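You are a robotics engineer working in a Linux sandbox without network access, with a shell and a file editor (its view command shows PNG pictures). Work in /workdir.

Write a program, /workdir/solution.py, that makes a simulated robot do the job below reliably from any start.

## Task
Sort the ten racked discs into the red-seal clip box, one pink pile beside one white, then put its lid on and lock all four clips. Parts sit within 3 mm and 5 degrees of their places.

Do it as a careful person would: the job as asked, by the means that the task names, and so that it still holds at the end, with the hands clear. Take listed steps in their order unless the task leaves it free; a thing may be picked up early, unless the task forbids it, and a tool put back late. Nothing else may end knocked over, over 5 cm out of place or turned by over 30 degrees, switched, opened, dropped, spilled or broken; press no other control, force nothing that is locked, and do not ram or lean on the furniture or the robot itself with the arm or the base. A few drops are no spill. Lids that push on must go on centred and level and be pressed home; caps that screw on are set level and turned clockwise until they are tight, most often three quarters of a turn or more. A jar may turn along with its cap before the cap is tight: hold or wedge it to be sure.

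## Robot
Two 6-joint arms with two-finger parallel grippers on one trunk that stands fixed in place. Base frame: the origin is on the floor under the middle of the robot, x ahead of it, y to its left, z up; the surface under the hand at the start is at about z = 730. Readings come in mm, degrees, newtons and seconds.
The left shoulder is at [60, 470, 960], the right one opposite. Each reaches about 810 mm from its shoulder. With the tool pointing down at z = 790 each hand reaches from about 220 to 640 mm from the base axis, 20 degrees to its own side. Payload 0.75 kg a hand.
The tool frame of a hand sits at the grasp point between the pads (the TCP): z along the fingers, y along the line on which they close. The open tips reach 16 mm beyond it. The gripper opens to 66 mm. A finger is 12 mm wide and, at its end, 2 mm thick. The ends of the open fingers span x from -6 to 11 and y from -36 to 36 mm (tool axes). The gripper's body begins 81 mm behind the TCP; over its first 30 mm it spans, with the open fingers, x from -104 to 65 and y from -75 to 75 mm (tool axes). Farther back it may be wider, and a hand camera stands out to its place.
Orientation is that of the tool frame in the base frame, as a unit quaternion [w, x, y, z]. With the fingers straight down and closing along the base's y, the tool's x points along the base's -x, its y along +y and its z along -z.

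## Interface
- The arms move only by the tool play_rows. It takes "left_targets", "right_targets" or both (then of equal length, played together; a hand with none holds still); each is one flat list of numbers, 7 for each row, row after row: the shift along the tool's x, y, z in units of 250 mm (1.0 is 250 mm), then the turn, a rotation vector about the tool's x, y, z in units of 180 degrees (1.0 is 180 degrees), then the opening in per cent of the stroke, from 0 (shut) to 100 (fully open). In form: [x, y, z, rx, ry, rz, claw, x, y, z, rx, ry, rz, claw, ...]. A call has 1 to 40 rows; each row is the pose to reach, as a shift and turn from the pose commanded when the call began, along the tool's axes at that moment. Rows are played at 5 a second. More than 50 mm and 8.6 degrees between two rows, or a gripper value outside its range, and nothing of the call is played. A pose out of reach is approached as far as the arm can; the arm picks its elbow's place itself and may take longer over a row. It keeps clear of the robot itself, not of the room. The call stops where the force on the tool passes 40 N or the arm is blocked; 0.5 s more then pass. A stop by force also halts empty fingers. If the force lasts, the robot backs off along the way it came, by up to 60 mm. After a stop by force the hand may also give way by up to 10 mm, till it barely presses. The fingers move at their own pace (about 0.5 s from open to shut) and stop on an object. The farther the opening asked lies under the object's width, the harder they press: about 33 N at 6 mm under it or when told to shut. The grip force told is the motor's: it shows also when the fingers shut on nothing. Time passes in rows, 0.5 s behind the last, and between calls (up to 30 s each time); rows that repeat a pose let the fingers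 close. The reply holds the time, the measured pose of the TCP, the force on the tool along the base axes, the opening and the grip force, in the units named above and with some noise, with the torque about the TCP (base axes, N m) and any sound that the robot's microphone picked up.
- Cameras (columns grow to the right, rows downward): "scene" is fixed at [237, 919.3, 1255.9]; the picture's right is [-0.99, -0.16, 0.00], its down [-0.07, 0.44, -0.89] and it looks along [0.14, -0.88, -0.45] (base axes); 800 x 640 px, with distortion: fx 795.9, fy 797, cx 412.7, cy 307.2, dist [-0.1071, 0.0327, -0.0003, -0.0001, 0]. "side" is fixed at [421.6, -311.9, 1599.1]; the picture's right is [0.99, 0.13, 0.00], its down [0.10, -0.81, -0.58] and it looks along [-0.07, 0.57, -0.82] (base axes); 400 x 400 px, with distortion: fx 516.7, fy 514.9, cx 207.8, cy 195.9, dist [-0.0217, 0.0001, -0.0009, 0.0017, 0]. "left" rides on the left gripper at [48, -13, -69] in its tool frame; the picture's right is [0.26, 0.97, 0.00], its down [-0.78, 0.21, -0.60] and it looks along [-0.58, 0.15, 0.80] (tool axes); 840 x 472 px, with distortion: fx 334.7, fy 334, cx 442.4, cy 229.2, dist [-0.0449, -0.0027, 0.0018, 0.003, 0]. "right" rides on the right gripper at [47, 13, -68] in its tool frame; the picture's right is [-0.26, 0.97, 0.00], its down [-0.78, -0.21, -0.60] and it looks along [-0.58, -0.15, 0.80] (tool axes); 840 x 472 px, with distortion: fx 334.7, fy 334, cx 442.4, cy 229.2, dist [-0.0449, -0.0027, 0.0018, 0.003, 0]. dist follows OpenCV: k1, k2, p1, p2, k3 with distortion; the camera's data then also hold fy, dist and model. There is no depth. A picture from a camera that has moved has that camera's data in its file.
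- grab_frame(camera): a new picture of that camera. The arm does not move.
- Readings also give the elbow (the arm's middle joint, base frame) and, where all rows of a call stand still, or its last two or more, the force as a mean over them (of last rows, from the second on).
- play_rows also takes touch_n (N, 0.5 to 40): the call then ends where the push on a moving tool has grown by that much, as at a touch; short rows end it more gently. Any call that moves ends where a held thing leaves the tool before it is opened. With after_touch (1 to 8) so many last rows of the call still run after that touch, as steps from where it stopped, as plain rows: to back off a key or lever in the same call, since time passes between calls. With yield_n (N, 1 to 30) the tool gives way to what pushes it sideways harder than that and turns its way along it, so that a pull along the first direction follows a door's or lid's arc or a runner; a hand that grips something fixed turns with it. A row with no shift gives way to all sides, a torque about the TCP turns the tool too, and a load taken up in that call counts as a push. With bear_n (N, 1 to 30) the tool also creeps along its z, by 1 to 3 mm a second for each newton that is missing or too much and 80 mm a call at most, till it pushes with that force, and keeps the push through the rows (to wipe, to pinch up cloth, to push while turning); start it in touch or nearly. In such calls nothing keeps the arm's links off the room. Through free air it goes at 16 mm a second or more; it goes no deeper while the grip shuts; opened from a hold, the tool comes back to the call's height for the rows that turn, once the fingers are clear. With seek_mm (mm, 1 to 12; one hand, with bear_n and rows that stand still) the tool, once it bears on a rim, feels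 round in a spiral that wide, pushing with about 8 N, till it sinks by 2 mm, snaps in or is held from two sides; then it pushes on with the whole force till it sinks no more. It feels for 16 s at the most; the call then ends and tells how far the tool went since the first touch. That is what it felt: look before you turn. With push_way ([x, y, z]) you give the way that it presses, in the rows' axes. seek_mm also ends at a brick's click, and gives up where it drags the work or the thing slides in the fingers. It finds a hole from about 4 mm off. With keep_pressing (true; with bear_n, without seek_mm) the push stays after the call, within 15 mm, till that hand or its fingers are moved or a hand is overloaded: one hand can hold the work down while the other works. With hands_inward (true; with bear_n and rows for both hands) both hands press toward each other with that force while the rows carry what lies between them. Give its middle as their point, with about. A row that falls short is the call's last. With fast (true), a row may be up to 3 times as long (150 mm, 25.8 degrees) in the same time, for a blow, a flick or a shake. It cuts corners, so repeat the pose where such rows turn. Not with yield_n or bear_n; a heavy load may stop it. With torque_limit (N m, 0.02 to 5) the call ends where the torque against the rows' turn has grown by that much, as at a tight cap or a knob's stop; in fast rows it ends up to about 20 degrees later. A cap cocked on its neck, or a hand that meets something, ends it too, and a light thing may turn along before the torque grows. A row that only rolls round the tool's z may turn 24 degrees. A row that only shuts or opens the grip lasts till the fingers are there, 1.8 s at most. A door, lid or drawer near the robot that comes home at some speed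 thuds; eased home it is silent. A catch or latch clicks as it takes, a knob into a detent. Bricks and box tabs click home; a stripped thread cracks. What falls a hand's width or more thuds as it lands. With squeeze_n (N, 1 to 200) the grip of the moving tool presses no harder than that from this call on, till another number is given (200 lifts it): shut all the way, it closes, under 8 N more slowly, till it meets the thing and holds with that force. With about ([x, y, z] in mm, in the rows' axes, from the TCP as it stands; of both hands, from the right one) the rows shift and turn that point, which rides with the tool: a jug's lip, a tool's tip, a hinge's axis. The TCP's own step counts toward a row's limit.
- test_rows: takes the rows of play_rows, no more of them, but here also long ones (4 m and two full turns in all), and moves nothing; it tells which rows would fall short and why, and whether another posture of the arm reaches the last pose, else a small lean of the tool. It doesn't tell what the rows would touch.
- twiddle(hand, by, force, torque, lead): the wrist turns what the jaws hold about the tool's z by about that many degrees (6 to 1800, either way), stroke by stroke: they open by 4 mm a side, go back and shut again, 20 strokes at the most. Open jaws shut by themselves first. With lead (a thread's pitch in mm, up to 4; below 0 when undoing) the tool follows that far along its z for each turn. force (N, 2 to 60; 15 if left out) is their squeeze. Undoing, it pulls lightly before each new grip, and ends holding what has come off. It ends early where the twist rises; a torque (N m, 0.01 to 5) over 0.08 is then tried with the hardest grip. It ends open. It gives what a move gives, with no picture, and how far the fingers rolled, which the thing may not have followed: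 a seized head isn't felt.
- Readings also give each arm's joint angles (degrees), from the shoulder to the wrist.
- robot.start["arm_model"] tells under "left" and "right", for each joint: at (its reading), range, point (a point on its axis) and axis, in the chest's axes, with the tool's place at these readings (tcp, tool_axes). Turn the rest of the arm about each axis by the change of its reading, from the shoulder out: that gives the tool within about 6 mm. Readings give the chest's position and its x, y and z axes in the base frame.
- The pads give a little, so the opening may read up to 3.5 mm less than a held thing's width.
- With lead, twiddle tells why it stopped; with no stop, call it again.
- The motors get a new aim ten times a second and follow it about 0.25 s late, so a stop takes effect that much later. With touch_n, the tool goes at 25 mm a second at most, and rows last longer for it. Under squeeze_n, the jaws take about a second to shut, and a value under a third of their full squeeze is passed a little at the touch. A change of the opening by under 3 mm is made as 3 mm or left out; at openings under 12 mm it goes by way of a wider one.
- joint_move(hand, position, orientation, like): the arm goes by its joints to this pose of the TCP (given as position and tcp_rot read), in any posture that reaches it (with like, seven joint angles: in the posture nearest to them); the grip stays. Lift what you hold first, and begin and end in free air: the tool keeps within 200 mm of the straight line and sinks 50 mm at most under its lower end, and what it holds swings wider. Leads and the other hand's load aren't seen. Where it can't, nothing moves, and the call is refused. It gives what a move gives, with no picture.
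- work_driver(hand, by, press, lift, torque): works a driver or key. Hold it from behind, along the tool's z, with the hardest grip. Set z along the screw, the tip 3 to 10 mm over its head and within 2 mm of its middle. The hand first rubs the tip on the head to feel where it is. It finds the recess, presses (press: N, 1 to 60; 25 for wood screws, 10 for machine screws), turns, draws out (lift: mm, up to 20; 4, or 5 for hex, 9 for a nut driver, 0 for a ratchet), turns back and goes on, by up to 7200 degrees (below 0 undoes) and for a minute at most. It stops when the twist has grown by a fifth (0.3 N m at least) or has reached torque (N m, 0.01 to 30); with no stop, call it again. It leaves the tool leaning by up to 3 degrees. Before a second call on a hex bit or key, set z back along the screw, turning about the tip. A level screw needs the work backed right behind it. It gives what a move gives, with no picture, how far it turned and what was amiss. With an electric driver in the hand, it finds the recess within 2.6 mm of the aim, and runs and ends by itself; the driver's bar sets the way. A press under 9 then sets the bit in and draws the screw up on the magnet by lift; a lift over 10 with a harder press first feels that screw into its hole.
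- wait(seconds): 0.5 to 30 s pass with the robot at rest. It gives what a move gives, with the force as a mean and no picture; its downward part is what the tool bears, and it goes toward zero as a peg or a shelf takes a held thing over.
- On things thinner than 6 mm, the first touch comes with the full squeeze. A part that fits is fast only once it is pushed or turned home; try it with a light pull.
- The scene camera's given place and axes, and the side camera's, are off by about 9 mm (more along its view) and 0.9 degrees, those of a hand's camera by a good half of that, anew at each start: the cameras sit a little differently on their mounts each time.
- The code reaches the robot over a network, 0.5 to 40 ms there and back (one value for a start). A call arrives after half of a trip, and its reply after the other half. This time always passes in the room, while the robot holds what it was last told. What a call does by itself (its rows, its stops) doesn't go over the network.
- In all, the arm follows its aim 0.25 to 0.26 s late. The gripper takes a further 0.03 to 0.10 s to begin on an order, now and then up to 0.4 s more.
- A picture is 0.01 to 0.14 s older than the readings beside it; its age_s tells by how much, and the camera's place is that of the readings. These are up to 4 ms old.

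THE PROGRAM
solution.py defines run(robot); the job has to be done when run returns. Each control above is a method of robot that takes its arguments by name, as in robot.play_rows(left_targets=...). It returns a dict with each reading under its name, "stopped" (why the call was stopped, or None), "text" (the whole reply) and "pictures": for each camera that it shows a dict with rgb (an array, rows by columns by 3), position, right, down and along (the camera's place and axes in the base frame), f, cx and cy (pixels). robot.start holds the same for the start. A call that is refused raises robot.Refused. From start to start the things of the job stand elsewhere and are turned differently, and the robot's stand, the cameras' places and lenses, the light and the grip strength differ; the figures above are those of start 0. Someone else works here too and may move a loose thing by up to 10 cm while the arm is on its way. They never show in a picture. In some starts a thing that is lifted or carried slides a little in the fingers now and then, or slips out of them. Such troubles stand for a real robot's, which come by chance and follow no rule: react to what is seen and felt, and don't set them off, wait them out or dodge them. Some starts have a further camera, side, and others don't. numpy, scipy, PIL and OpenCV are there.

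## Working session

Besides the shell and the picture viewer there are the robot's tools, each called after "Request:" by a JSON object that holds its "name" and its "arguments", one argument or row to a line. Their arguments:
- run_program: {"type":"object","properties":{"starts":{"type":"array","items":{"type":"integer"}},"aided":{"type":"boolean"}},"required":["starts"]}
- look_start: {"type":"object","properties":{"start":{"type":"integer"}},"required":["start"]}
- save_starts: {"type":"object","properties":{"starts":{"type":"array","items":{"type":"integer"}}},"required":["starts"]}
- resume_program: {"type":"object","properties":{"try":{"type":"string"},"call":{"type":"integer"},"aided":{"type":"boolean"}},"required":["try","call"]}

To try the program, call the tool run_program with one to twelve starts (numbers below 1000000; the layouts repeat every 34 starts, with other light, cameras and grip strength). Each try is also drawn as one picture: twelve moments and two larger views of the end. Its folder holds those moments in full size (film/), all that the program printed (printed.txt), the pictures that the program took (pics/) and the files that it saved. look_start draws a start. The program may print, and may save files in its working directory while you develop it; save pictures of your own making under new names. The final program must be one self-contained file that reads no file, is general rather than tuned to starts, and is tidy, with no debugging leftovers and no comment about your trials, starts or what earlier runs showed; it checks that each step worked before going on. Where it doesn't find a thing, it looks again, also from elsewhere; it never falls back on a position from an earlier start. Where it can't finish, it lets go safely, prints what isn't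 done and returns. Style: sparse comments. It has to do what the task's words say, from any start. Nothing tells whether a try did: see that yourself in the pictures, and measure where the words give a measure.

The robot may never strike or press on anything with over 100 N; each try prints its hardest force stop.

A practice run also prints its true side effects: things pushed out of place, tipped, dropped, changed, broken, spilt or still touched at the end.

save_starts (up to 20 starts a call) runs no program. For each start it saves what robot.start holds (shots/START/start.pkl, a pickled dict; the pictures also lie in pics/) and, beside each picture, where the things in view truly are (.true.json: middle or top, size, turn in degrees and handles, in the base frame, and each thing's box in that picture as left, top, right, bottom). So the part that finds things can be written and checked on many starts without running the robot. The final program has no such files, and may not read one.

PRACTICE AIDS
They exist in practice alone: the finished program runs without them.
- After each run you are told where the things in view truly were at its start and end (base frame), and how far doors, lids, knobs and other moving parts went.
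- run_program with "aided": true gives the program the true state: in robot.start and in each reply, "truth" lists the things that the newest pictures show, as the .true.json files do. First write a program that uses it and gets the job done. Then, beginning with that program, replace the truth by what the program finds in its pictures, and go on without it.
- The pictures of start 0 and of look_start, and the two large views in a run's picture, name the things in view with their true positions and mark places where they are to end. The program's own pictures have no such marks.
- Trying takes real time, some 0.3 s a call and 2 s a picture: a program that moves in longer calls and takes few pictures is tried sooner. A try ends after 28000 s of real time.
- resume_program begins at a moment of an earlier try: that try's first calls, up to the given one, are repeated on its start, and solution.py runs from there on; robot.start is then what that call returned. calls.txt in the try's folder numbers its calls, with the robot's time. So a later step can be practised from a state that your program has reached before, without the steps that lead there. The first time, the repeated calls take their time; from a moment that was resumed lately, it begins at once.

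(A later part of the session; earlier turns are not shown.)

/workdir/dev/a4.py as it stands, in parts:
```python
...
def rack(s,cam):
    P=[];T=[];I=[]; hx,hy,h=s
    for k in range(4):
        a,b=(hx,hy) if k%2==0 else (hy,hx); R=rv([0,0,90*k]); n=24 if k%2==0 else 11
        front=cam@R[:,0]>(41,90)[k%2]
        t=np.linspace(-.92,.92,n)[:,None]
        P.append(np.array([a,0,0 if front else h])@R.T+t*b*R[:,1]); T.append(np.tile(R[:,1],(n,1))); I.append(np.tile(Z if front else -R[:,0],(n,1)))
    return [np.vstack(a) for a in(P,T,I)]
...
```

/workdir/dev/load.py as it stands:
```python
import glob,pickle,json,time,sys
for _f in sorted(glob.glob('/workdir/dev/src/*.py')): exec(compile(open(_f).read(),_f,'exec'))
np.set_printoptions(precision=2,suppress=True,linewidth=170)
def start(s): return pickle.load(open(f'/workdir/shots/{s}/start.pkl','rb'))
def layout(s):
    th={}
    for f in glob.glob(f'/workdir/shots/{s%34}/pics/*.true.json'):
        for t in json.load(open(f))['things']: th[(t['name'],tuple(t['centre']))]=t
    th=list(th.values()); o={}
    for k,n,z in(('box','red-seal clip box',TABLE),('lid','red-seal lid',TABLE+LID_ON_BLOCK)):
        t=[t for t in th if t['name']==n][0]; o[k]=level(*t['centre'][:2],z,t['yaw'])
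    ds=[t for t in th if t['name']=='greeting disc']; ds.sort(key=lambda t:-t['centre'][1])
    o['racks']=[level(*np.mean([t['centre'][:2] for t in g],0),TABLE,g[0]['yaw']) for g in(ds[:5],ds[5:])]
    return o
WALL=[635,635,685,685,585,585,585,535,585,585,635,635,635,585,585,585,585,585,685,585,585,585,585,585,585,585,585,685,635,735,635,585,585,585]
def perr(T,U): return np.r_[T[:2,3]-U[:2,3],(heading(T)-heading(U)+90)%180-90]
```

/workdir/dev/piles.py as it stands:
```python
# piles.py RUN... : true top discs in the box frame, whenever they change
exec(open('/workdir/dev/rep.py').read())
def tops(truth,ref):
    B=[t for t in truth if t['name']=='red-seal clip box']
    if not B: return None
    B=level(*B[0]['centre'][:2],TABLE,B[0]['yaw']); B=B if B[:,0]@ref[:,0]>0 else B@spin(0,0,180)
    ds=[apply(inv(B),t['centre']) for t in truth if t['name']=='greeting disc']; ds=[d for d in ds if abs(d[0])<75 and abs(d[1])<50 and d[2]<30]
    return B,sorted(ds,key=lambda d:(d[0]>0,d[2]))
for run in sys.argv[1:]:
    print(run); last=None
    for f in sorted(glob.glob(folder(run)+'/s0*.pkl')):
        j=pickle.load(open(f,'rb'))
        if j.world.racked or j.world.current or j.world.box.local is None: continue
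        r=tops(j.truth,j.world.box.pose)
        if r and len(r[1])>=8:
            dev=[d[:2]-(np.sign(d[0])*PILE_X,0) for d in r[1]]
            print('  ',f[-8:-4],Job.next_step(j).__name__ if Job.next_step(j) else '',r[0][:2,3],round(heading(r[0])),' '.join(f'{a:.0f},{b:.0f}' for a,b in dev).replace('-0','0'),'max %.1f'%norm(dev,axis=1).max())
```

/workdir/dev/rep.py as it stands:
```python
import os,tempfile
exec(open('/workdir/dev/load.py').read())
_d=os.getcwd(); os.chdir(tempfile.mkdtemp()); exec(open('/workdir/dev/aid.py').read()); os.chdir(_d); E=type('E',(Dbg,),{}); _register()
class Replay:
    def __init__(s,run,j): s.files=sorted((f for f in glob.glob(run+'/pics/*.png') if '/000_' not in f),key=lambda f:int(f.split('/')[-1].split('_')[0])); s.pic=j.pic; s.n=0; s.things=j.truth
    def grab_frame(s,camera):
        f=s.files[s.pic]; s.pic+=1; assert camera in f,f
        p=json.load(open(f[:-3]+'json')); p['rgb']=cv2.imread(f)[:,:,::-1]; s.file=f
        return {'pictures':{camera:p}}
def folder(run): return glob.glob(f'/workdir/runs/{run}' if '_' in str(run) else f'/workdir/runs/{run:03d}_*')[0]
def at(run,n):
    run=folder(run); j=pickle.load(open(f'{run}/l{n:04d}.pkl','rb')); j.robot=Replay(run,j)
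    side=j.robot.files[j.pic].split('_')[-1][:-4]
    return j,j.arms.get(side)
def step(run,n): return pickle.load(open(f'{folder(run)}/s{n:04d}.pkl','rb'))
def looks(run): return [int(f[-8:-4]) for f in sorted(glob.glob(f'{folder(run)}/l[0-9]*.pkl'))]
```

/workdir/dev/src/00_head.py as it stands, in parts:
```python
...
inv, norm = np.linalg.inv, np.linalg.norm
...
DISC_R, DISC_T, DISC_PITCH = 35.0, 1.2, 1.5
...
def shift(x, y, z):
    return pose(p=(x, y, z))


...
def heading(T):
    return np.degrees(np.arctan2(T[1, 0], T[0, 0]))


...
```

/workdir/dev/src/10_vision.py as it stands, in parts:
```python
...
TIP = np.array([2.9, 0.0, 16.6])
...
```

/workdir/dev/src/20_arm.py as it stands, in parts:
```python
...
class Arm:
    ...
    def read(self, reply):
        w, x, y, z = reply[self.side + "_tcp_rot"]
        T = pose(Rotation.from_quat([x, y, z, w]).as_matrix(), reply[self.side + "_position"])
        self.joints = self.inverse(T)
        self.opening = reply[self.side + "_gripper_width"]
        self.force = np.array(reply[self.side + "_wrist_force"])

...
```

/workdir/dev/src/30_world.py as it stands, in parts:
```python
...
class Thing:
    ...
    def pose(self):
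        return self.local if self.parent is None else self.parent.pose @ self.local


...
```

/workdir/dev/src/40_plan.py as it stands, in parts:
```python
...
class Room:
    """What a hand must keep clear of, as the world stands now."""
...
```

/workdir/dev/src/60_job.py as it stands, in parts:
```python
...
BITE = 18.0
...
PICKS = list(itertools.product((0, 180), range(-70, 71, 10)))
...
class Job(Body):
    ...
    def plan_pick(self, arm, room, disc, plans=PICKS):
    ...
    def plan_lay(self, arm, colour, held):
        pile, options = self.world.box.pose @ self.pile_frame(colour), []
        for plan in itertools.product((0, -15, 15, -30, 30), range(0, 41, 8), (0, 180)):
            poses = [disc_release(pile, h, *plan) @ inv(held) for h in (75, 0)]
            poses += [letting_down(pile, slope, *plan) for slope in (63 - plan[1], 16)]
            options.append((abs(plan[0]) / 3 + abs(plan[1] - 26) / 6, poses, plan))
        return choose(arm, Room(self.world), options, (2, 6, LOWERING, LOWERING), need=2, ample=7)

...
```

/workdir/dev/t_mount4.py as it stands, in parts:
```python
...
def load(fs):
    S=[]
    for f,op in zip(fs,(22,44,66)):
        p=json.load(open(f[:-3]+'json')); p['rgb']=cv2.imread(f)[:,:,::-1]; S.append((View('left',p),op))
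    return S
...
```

```bash
cd /workdir; timeout 400 python3 dev/sumr.py 113 | cut -c1-230 | grep -v "^       "; timeout 150 python3 dev/cliptab.py 113 | head -9
```

```text
113_start161 steps 35 #556 inspect t=680 misfit ['2.9', '0.9', '0.9'] heard ['snap', 'click', 'click', 'click', 'click']
     pick_l:1.0 lay_li(0mm 0d):1.0 seat_l(0mm 0d):1.0 lock_c(0mm 0d):1.0 lock_c(1mm 0d):2.2 lock_c(1mm 0d):2.0 lock_c(1mm 0d):1.0 inspec(1mm 0d):1.0
113_start175 steps 35 #596 inspect t=734 misfit ['3.0', '4.0', '0.9'] heard ['snap', 'click', 'click', 'click', 'click']
     pick_l:1.6 lay_li(0mm 0d):1.6 seat_l(0mm 0d):1.6 lock_c(1mm 1d):2.0 lock_c(0mm 1d):2.6 lock_c(0mm 1d):1.8 lock_c(1mm 0d):1.8 inspec(1mm 0d):2.4
113_start178 steps 35 #610 inspect t=732 misfit ['4.2', '1.3'] heard ['snap', 'click', 'click', 'click', 'click']
     pick_l:4.7 lay_li(0mm 0d):4.7 seat_l(0mm 0d):4.7 lock_c(1mm 0d):4.7 lock_c(1mm 1d):4.7 lock_c(2mm 0d):4.7 lock_c(6mm 5d):8.4 inspec(1mm 0d):8.4
113_start179 steps 28 #447 next_disc t=556 misfit [] heard []
     #363 next_disc TROUBLE the disc was lost from sight
     #374 next_disc TROUBLE the fingers came up empty
     #390 next_disc TROUBLE the fingers came up empty
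     #405 next_disc TROUBLE the disc was lost from sight
     #414 next_disc TROUBLE the fingers came up empty
     #430 next_disc TROUBLE the fingers came up empty
     #447 next_disc TROUBLE the fingers came up empty
113_start181 steps 37 #597 inspect t=738 misfit ['6.9', '4.0', '0.8'] heard ['snap', 'click', 'click', 'click', 'click']
     #578 lock_clip TROUBLE the lid has moved
     pick_l:2.8 lay_li(0mm 0d):2.8 seat_l(0mm 0d):2.8 lock_c(0mm 0d):2.8 lock_c(2mm 1d):2.5 lock_c(22mm 2d):3.7 lock_c(13mm 2d):4.9 lock_c(20mm 1d):5.6 inspec(1mm 1d):5.4
113_start182 steps 35 #597 inspect t=753 misfit ['3.9', '3.5', '3.5', '0.8', '1.0'] heard ['snap', 'click', 'click', 'click', 'click']
     pick_l:1.6 lay_li(0mm 0d):1.6 seat_l(0mm 0d):1.6 lock_c(1mm 180d):1.4 lock_c(2mm 0d):1.6 lock_c(14mm 0d):1.6 lock_c(17mm 13d):10.0 inspec(2mm 1d):9.9
113_start186 steps 35 #646 inspect t=795 misfit ['3.5', '3.7', '5.0', '4.9', '3.1', '0.6'] heard ['snap', 'click', 'click', 'click', 'click']
     pick_l:4.1 lay_li(0mm 0d):4.1 seat_l(0mm 0d):4.1 lock_c(3mm 1d):4.7 lock_c(1mm 1d):3.9 lock_c(1mm 1d):4.5 lock_c(2mm 0d):4.5 inspec(1mm 0d):3.5
113_start187 steps 35 #579 inspect t=712 misfit ['3.4', '3.3', '0.5'] heard ['snap', 'click', 'click', 'click', 'click']
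     pick_l:2.2 lay_li(0mm 0d):2.2 seat_l(0mm 0d):2.2 lock_c(4mm 25d):8.9 lock_c(1mm 0d):8.9 lock_c(2mm 0d):8.4 lock_c(0mm 0d):8.4 inspec(1mm 0d):8.4
113_start189 steps 36 #580 inspect t=718 misfit ['2.7', '0.3'] heard ['snap', 'click', 'click', 'click', 'click']
     pick_l:6.4 lay_li(0mm 0d):6.4 seat_l(0mm 0d):6.4 lock_c(2mm 0d):6.4 lock_c(0mm 0d):6.3 lock_c(1mm 0d):6.4 lock_c(0mm 0d):6.3 inspec(2mm 1d):5.7
113_start191 steps 35 #608 inspect t=770 misfit ['6.4', '0.4', '0.6'] heard ['snap', 'click', 'click', 'click', 'click']
     pick_l:2.0 lay_li(0mm 0d):2.0 seat_l(0mm 0d):2.0 lock_c(0mm 180d):2.0 lock_c(1mm 0d):1.9 lock_c(4mm 1d):2.5 lock_c(0mm 0d):2.7 inspec(1mm 1d):2.3
113_178 #584 l k3 [-48   0 -90   0] extra6 o42.3 move[-5.5  3.1 -5. ] slip11.0 
113_182 #572 l k2 [-48   0 -90   0] extra0 o49.7 move[-16.8   3.5  13. ] slip10.6 
113_187 #547 l k2 [-48   0  90   0] extra1 o48.6 move[-1.6 -1.6  0. ] slip3.2 
113_181 #552 r k2 [-48   0 -90 -10] extra0 o49.2 move[15.4 15.   2. ] slip2.2 
113_189 #569 l k0 [-48   0  90 -10] extra-2 o47.5 move[ 2.1 -0.8 -1. ] slip2.1 
113_178 #557 r k2 [-48   0  90   0] extra1 o50.3 move[ 0.1  1.4 -1. ] slip2.0 
113_191 #594 l k2 [-48.   -6.7 -90.   40. ] extra1 o50.8 move[-1.4  0.3  1. ] slip2.0 
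113_189 #560 l k2 [-48   0 -90 -10] extra1 o49.8 move[0. 0. 0.] slip2.0 
113_182 #584 l k1 [-48   0 -90   0] extra1 o49.9 move[-2.2 -0.3 -1. ] slip2.0 
```

```bash
cd /workdir; grep "misfit\|shove\|press\|heard" runs/113_start187/log.txt | cut -c1-130 | head -8; awk '/== #584/,/== #610/' runs/113_start178/log.txt | cut -c1-150; awk '$1>=584 && $1<=610 {printf "%s %s %s; ",$1,$2,substr($4,1,4)}' runs/113_start178/calls.txt; echo; for s in 178 186 189; do echo $s; grep "true piles\|^== .*\(square\|lay_disc\)" runs/113_start$s/log.txt | tail -16 | grep -A0 "true\|square" | sed 's/  true piles//;s/ t=.*//' | sed 's/\. / /g;s/  */ /g' | cut -c1-170 | tail -9; done
```

```text
  misfit 3.4 [2.9 0.5 3.4 1. ] true off[-0.7  3.1  2. ] yaw0.0 T2 box[358.0, 193.0] -84.0
  shove
  misfit 3.3 [3.3 1.  3.  0.6] true off[1.1 0.9 2. ] yaw-1.0 T2 box[358.0, 193.0] -84.0
  shove
   #527 play_rows None ['heard: snap']
  misfit 0.5 [-0.4 -0.2  0.3  0.5] true off[0. 0. 0.] yaw0.0 T0 box[362.0, 192.0] -109.0
   #543 play_rows None ['heard: click']
   #557 play_rows None ['heard: click']
== #584 lock_clip t=687 wall=586,30,-0.1,s10 
  #587 l t0.1 o60.5 corr[ 0.6 -0.3 -0.2] !r0:13/13 r1:42/42 lid:76/76 Elid[3.1 0.  0.3]
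  #590 l t0.1 o60.5 corr[ 0.  -0.1 -0. ] !r0:10/10 r1:20/20 lid:74/74 Elid[ 3.3 -0.1  0.3]
   #593 play_rows None ['heard: click']
  #597 l t0.1 o42.3 corr[ 0.2 -0.1 -0.2] r0:17/17 lid:61/61 Elid[ 3.6 -0.3  0. ]
== #597 lock_clip t=710 wall=586,30,-0.0,s10 
  #599 l t0.1 o60.4 corr[ 0.3 -0.3 -0.1] r0:60/60 lid:68/72 Elid[ 3.2 -0.1  0. ]
  #601 l t0.1 o60.4 corr[0.1 0.1 0. ] r0:60/60 lid:61/65 Elid[ 3.2 -0.   0. ]
   #606 play_rows None ['heard: click']
  #610 l t0.1 o47.4 corr[ 0.1 -0.2  0. ] r0:66/66 lid:55/59 Elid[ 2.3 -0.3 -0.3]
== #610 inspect t=732 wall=586,30,-0.0,s10 
584 686.6 grab; 585 692.9 play; 586 697.2 play; 587 697.2 grab; 588 698.7 play; 589 699.8 play; 590 699.8 grab; 591 702.6 play; 592 703.8 play; 593 704.9 play; 594 706.1 play; 595 708.2 play; 596 709.5 play; 597 709.5 grab; 598 714.0 play; 599 714.0 grab; 600 715.2 play; 601 715.2 grab; 602 716.4 play; 603 717.5 play; 604 718.6 play; 605 726.2 play; 606 727.3 play; 607 728.5 play; 608 730.5 play; 609 731.8 play; 610 731.8 grab; 
178
 [-35.4 -1.6 3 ] [-34.7 -0.9 5 ] [-35.4 -1.6 6 ] [-35.3 1.2 7 ] [36.1 -0.6 3 ] [36.1 -0.6 5 ] [36.1 -0.6 6 ] [35.4 1.6 7 ] [36.1 0.9 9 ] [32.4 35.7 41 ]T86
== #405 square_pile
 [-35.4 -1.6 3 ] [-34.7 -0.9 5 ] [-35.4 -1.6 6 ] [-35.3 1.2 7 ] [-32.7 36.5 39 ]T86 [36.1 -0.6 3 ] [36.1 -0.6 5 ] [36.1 -0.6 6 ] [35.4 0.2 7 ] [36.1 -0.6 9 ]
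== #426 square_pile
 [-36.2 -1.6 3 ] [-35.5 -1 5 ] [-35.5 -1 6 ] [-36.1 1.2 7 ] [-36 -37.8 43 ]T95 [35.4 -0.4 3 ] [35.4 -0.4 5 ] [35.4 -0.4 6 ] [34.7 0.3 7 ] [35.4 -0.4 9 ]
== #451 square_pile
 [-35.3 2.5 3 ] [-34.5 3.1 5 ] [-35.3 2.5 6 ] [-35.8 4.6 7 ] [36.1 -0.4 3 ] [35.4 -1.1 5 ] [36.1 -0.4 6 ] [35.5 0.4 7 ] [36.1 -0.4 9 ] [ 34.2 -37.8 43 ]T94
--
 [-35.3 2.5 3 ] [-34.5 3.1 5 ] [-35.3 2.5 6 ] [-35.8 4.6 7 ] [36.1 -0.4 3 ] [35.4 -1.1 4 ] [36.1 -0.4 6 ] [35.5 0.4 7 ] [36.1 -0.4 9 ] [34.1 0.5 10 ]
186
 [-35.7 1.3 3 ] [-36.1 0.4 5 ] [-34.5 -1.3 6 ] [-35.5 -0.9 7 ] [35.8 1.9 3 ] [34.8 -1 5 ] [35.5 0.9 6 ] [36.1 -0.4 7 ] [34.8 -1 9 ] [32.6 37.1 39 ]T86
== #395 square_pile
 [-35.7 1.3 3 ] [-36.1 0.4 5 ] [-34.5 -1.3 6 ] [-35.5 -0.9 7 ] [-33.5 36.7 39 ]T86 [35.8 1.9 3 ] [34.8 -1 5 ] [35.1 -0 6 ] [36.1 -0.4 7 ] [35.4 -2.2 9 ]
== #411 square_pile
 [-36.1 0.4 3 ] [-35.5 -0.9 5 ] [-34.9 -2.2 6 ] [-35.8 -1.9 7 ] [-34.3 -38.6 39 ]T94 [35.8 1.9 3 ] [34.8 -1 5 ] [35.1 -0 6 ] [36.1 -0.4 7 ] [35.4 -2.2 9 ]
== #430 square_pile
 [-36.1 0.4 3 ] [-36.1 0.4 5 ] [-35.1 0 6 ] [-35.1 0 7 ] [35.5 0.9 3 ] [34.4 -1.9 5 ] [35.1 -0 6 ] [36.1 -0.4 7 ] [35.4 -2.2 9 ] [ 33.1 -37.6 40 ]T94
--
 [-35.7 1.3 3 ] [-35.7 1.3 5 ] [-34.8 1 6 ] [-34.8 1 7 ] [35.5 4.1 3 ] [35.5 0.9 4 ] [35.2 3.2 6 ] [36.1 2.8 7 ] [35.8 1.9 9 ] [35.1 -0 10 ]
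189
 [-36.2 0.2 3 ] [-35.2 0.3 5 ] [-35.3 1.3 6 ] [-35.3 1.3 7 ] [35.3 -1.3 3 ] [35.3 -1.3 5 ] [36.3 -1.2 6 ] [36.3 -1.2 7 ] [36.2 -0.2 9 ] [35 39.9 37 ]T95
== #396 square_pile
 [-36.1 -0.8 3 ] [-36.1 -0.8 5 ] [-36.3 1.2 6 ] [-35.2 0.3 7 ] [-30.9 36 38 ]T94 [35.4 -2.3 3 ] [35.4 -2.3 5 ] [35.3 -1.3 6 ] [35.4 -2.3 7 ] [35.3 -1.3 9 ]
== #416 square_pile
 [-36.1 -0.8 3 ] [-36.1 -0.8 5 ] [-36.1 -0.8 6 ] [-35.1 -0.7 7 ] [-34.2 -37.8 40 ]T86 [35.4 -2.3 3 ] [35.4 -2.3 5 ] [35.3 -1.3 6 ] [35.4 -2.3 7 ] [35.3 -1.3 9 ]
== #437 square_pile
 [-36.1 -0.8 3 ] [-36.2 0.2 5 ] [-36.2 0.2 6 ] [-36.2 0.2 7 ] [35.4 -2.3 3 ] [35.3 -1.3 5 ] [35.3 -1.3 6 ] [35.3 -1.3 7 ] [35.2 -0.3 9 ] [ 33.2 -38.7 40 ]T86
--
 [-36.1 -0.8 3 ] [-36.2 0.2 5 ] [-36.2 0.2 6 ] [-36.2 0.2 7 ] [34.9 -6.4 3 ] [34.9 -6.4 4 ] [34.9 -6.4 6 ] [34.9 -6.4 7 ] [34.8 -5.4 9 ] [33.4 -2.5 10 ]
```

```bash
cd /workdir; awk '/== #363/,/== #405/' runs/113_start179/log.txt | cut -c1-170; P=runs/113_start179; ls $P/v03[789]*.jpg | tr '\n' ' '; python3 - <<'E'
exec(open('/workdir/dev/rep.py').read())
j=step('113_start179',363); w=j.world; d=w.racked[0]; room=Room(w); print(d.colour,d.rack.pose[:2,3],heading(d.rack.pose))
for a in j.arms.values():
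    print(a.side,'lay',j.plan_lay(a,d.colour,shift(*TIP+(DISC_R-BITE)*Z)))
    print([(p,round(b[0],1)) for p in PICKS if (b:=j.plan_pick(a,room,d,[p]))])
E
```

```text
== #363 next_disc t=433 wall=583,12,0.8,s14 0.19
  #365 l t0.2 o19.8 corr[-0.  -0.2  0.2] !r1:12/20 !disc:3/25
  #367 l t0.2 o19.8 corr[-0.4 -0.3  0.2] r1:53/61 lid:49/49 !disc:1/24 Elid[-0.1  0.9  0.5]
  #369 l t0.2 o19.8 corr[ 0. -0.  0.] !r1:13/21 !disc:2/25
  #373 l t0.5 o19.8 corr[ 0.3  0.2 -0.1] !r1:32/55 !disc:8/38
TROUBLE the disc was lost from sight
== #374 next_disc t=450 wall=583,12,0.8,s14 0.19
  #376 l t0.1 o19.8 corr[-0.1  0.1 -0.5] r1:52/67 box:24/26 disc:37/38 W:29/39 Ebox[-1.   0.2  0.7]
  #380 l t0.1 o19.8 corr[-0.1 -0.3  0.1] r1:48/64 disc:33/38 W:14/14
  #382 l t0.1 o19.8 corr[-0.  -0.3  0.4] r1:46/63 !lid:11/12 disc:25/38
  #389 l t0.2 o0.0 corr[ 0.1  0.  -0.2] r1:42/57 lid:16/17 !disc:4/31 Elid[0.1 0.6 0.4] held[ 2.1  0.  33.6  0. ]
TROUBLE the fingers came up empty
== #390 next_disc t=473 wall=583,12,0.8,s14 0.19
  #392 l t0.1 o19.9 corr[-0.1 -0.  -0.4] r1:52/66 box:21/25 disc:31/38 W:30/38 Ebox[-0.8  0.2  0.7]
  #394 l t0.1 o19.9 corr[-0.1 -0.2 -0. ] r1:47/64 disc:26/38 W:13/14
  #397 l t0.1 o19.9 corr[ 0.  -0.2  0.4] r1:45/64 !lid:11/13 disc:25/38
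  #404 l t0.1 o0.0 corr[ 0.2  0.1 -0.3] r1:43/56 !lid:14/14 !disc:0/29 held[ 1.5  0.  32.1  0. ]
TROUBLE the fingers came up empty
== #405 next_disc t=490 wall=583,12,0.7,s14 0.19
runs/113_start179/v0373.jpg runs/113_start179/v0376.jpg runs/113_start179/v0380.jpg runs/113_start179/v0382.jpg runs/113_start179/v0389.jpg runs/113_start179/v0392.jpg runs/113_start179/v0394.jpg runs/113_start179/v0397.jpg pink [ 316.  -108.9] 81.03387827110328
left lay (np.float64(1.6873757664270863), (0, 24, 180))
[((0, 30), np.float64(12.4)), ((180, -40), np.float64(11.6)), ((180, -30), np.float64(12.2))]
right lay None
[((0, -60), np.float64(33.8)), ((0, -50), np.float64(22.6)), ((0, -40), np.float64(15.2)), ((0, -30), np.float64(7.3)), ((0, -20), np.float64(5.4)), ((0, -10), np.float64(4.4)), ((0, 0), np.float64(3.0)), ((0, 10), np.float64(4.1)), ((0, 20), np.float64(4.7)), ((0, 30), np.float64(16.0)), ((180, -30), np.float64(16.0)), ((180, -20), np.float64(10.1)), ((180, -10), np.float64(9.0)), ((180, 0), np.float64(6.2)), ((180, 10), np.float64(6.1)), ((180, 20), np.float64(6.5)), ((180, 30), np.float64(7.5)), ((180, 40), np.float64(9.7)), ((180, 50), np.float64(10.7))]
```

```bash
cd /workdir; python3 - <<'E'
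exec(open('/workdir/dev/rep.py').read())
last=None
for n in looks('113_start179'):
    j=pickle.load(open(f'runs/113_start179/l{n:04d}.pkl','rb')); r=j.world.racks[1]
    if r.local is None: continue
    p=r.pose[:2,3]
    if last is None or norm(p-last)>2: print(n,p,round(heading(r.pose),1),len([d for d in j.world.racked if d.rack is r]),[t['centre'][:2] for t in j.truth if t['name']=='disc rack' and t['centre'][1]<0]); last=p
E
grep "^  #" runs/113_start179/log.txt | grep r1 | awk '{printf "%s%s ",$1,$2; for(i=1;i<=NF;i++) if($i~/r1:/) printf "%s; ",$i}' | cut -c1-1800; echo; sed -n 200,262p dev/src/10_vision.py
```

```text
33 [ 302.4 -107.9] 81.6 5 [[299.0, -106.0]]
47 [ 299.1 -107.7] 81.0 5 [[299.0, -106.0]]
98 [ 299.1 -105.7] 80.9 5 []
282 [ 300.9 -106.8] 80.9 3 [[300.0, -106.0]]
365 [ 316.  -108.9] 81.0 1 []
421 [ 318.4 -108.7] 80.9 1 [[298.0, -106.0]]
#30r r1:64/65; #33l !r1:10/20; #35l r1:18/22; #38l !r1:9/20; #42l !r1:30/60; #44l !r1:62/68; #47l !r1:49/50; #50l !r1:47/48; #62l r1:49/51; #71l r1:26/27; #78l !r1:23/48; #80l !r1:60/70; #85l !r1:57/60; #90l !r1:57/59; #98l r1:22/31; #102l r1:74/76; #113l r1:20/31; #115l !r1:60/64; #120l !r1:49/49; #124l !r1:47/47; #134l r1:51/52; #136l !r1:9/16; #138l !r1:11/20; #142l !r1:8/31; #146l !r1:21/67; #148l !r1:60/70; #153l !r1:57/60; #158l !r1:56/60; #166l !r1:16/37; #168l !r1:20/37; #172l r1:74/76; #174l !r1:7/27; #178l !r1:7/14; #180l !r1:7/26; #187l !r1:25/63; #189l !r1:61/66; #194l !r1:49/49; #198l !r1:46/47; #207l r1:52/54; #209l r1:25/26; #212l r1:25/26; #215l r1:20/21; #222l r1:22/22; #224l !r1:63/73; #229l !r1:58/62; #234l !r1:57/60; #242l !r1:6/29; #244l !r1:12/35; #248l r1:75/77; #250l r1:35/35; #252l r1:52/52; #255l r1:41/41; #261l r1:25/25; #263l !r1:67/71; #266l !r1:54/54; #271l !r1:55/55; #278l #282l r1:56/56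; #284l r1:43/43; #288l r1:62/62; #290l r1:52/52; #297l r1:53/53; #299l !r1:68/78; #304l !r1:64/68; #308l !r1:63/67; #316l !r1:18/33; #318l r1:19/34; #320l r1:20/34; #324l r1:76/79; #326l r1:32/33; #330l r1:35/45; #332l r1:39/45; #337l r1:29/35; #339l !r1:70/74; #344l !r1:58/58; #349l !r1:56/57; #359l #363l r1:63/68; #365l !r1:12/20; #367l r1:53/61; #369l !r1:13/21; #373l !r1:32/55; #376l r1:52/67; #380l r1:48/64; #382l r1:46/63; #389l r1:42/57; #392l r1:52/66; #394l r1:47/64; #397l r1:45/64; #404l r1:43/56; #407l !r1:13/21; #409l r1:52/61; #411l !r1:11/18; #413l !r1:31/53; #417r r1:71/99; #421r r1:48/71; #423r r1:46/65; #429r r1:71/100; #432r r1:43/70; #435r r1:34/56; #439r !r1:16/31; #446r r1:44/60; #449r r1:43/70; #453r r1:37/58; #457r !r1:14/30; #464r !r1:27/59; 

        R = turn((0, 0, 90 * k))
        for t in np.linspace(-1, 1, 14 if k % 2 == 0 else 20):
            points.append(R @ (a, t * (b - radius - 2), 0))
            normals.append(R[:, 0])
        for t in (22.5, 45, 67.5):
            d = turn((0, 0, t))[:, 0]
            points.append(R @ ((a - radius, b - radius, 0) + radius * d))
            normals.append(R @ d)
    return np.array(points), np.array(normals)


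def band(channel, outer, inner):
    """Outline of a bright band; each border is half length, half width, radius, top, bottom."""
    borders = [(*ring(*size[:3]), size[3], size[4], sign) for size, sign in ((outer, 1), (inner, -1))]

    def outline(eye):
        parts = []
        for P, N, top, bottom, sign in borders:
            height = np.where(((eye - P) * N).sum(1) * sign > 0, bottom, top)
            parts.append((P + height[:, None] * Z, np.cross(Z, N), -sign * N))
        return Edges(channel, *map(np.vstack, zip(*parts)))
    return outline


def disc_outline(eye):
    """A disc lies in the xz plane of its frame."""
    out = circle(1, 60)
    P = DISC_R * out
    face = np.sign(eye[1]) * np.where(((eye - P) * out).sum(1) > 0, -1, 1)
    return Edges("any", P + face[:, None] * DISC_T / 2 * Y, np.cross(Y, out), -out)


def rack_outline(eye):
    parts = []
    for k in range(4):
        a, b = RACK[:2] if k % 2 == 0 else RACK[1::-1]
        out, along, _ = turn((0, 0, 90 * k)).T
        near = eye @ out > a
        t = np.linspace(-0.92, 0.92, 32 if k % 2 == 0 else 20)[:, None]
        parts.append((a * out + t * b * along + (0 if near else RACK[2]) * Z,
                      0 * t + along, 0 * t + (Z if near else -out)))
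    return Edges("wood", *map(np.vstack, zip(*parts)))


OUTLINES = {"box": band("light", (79.5, 52.0, 12.2, 58.3, 56.5), (74.4, 46.9, 9.4, 60.4, 55.0)),
            "lid": band("red", (79.8, 52.4, 13.2, 0, 0), (73.4, 46.2, 9.2, 0.1, -0.2)),
            "disc": disc_outline, "rack": rack_outline}


def crossing(T, axis, eye, P):
    """Where the sight lines from P to the eye cross a plane of the frame T, if they do."""
    eye, P = apply(inv(T), eye), apply(inv(T), P)
    t = P[:, axis] / (P[:, axis] - eye[axis] + 1e-9)
    between = (t > 0) & (t < 1) & (abs(P[:, axis]) > 3)
    return np.where(between[:, None], P + t[:, None] * (eye - P), 1e4)


def behind_disc(T, eye, P):
    return norm(crossing(T, 1, eye, P), axis=1) < DISC_R + 2


def behind_lid(T, eye, P):
    hit = abs(crossing(T, 2, eye, P)[:, :2])
```

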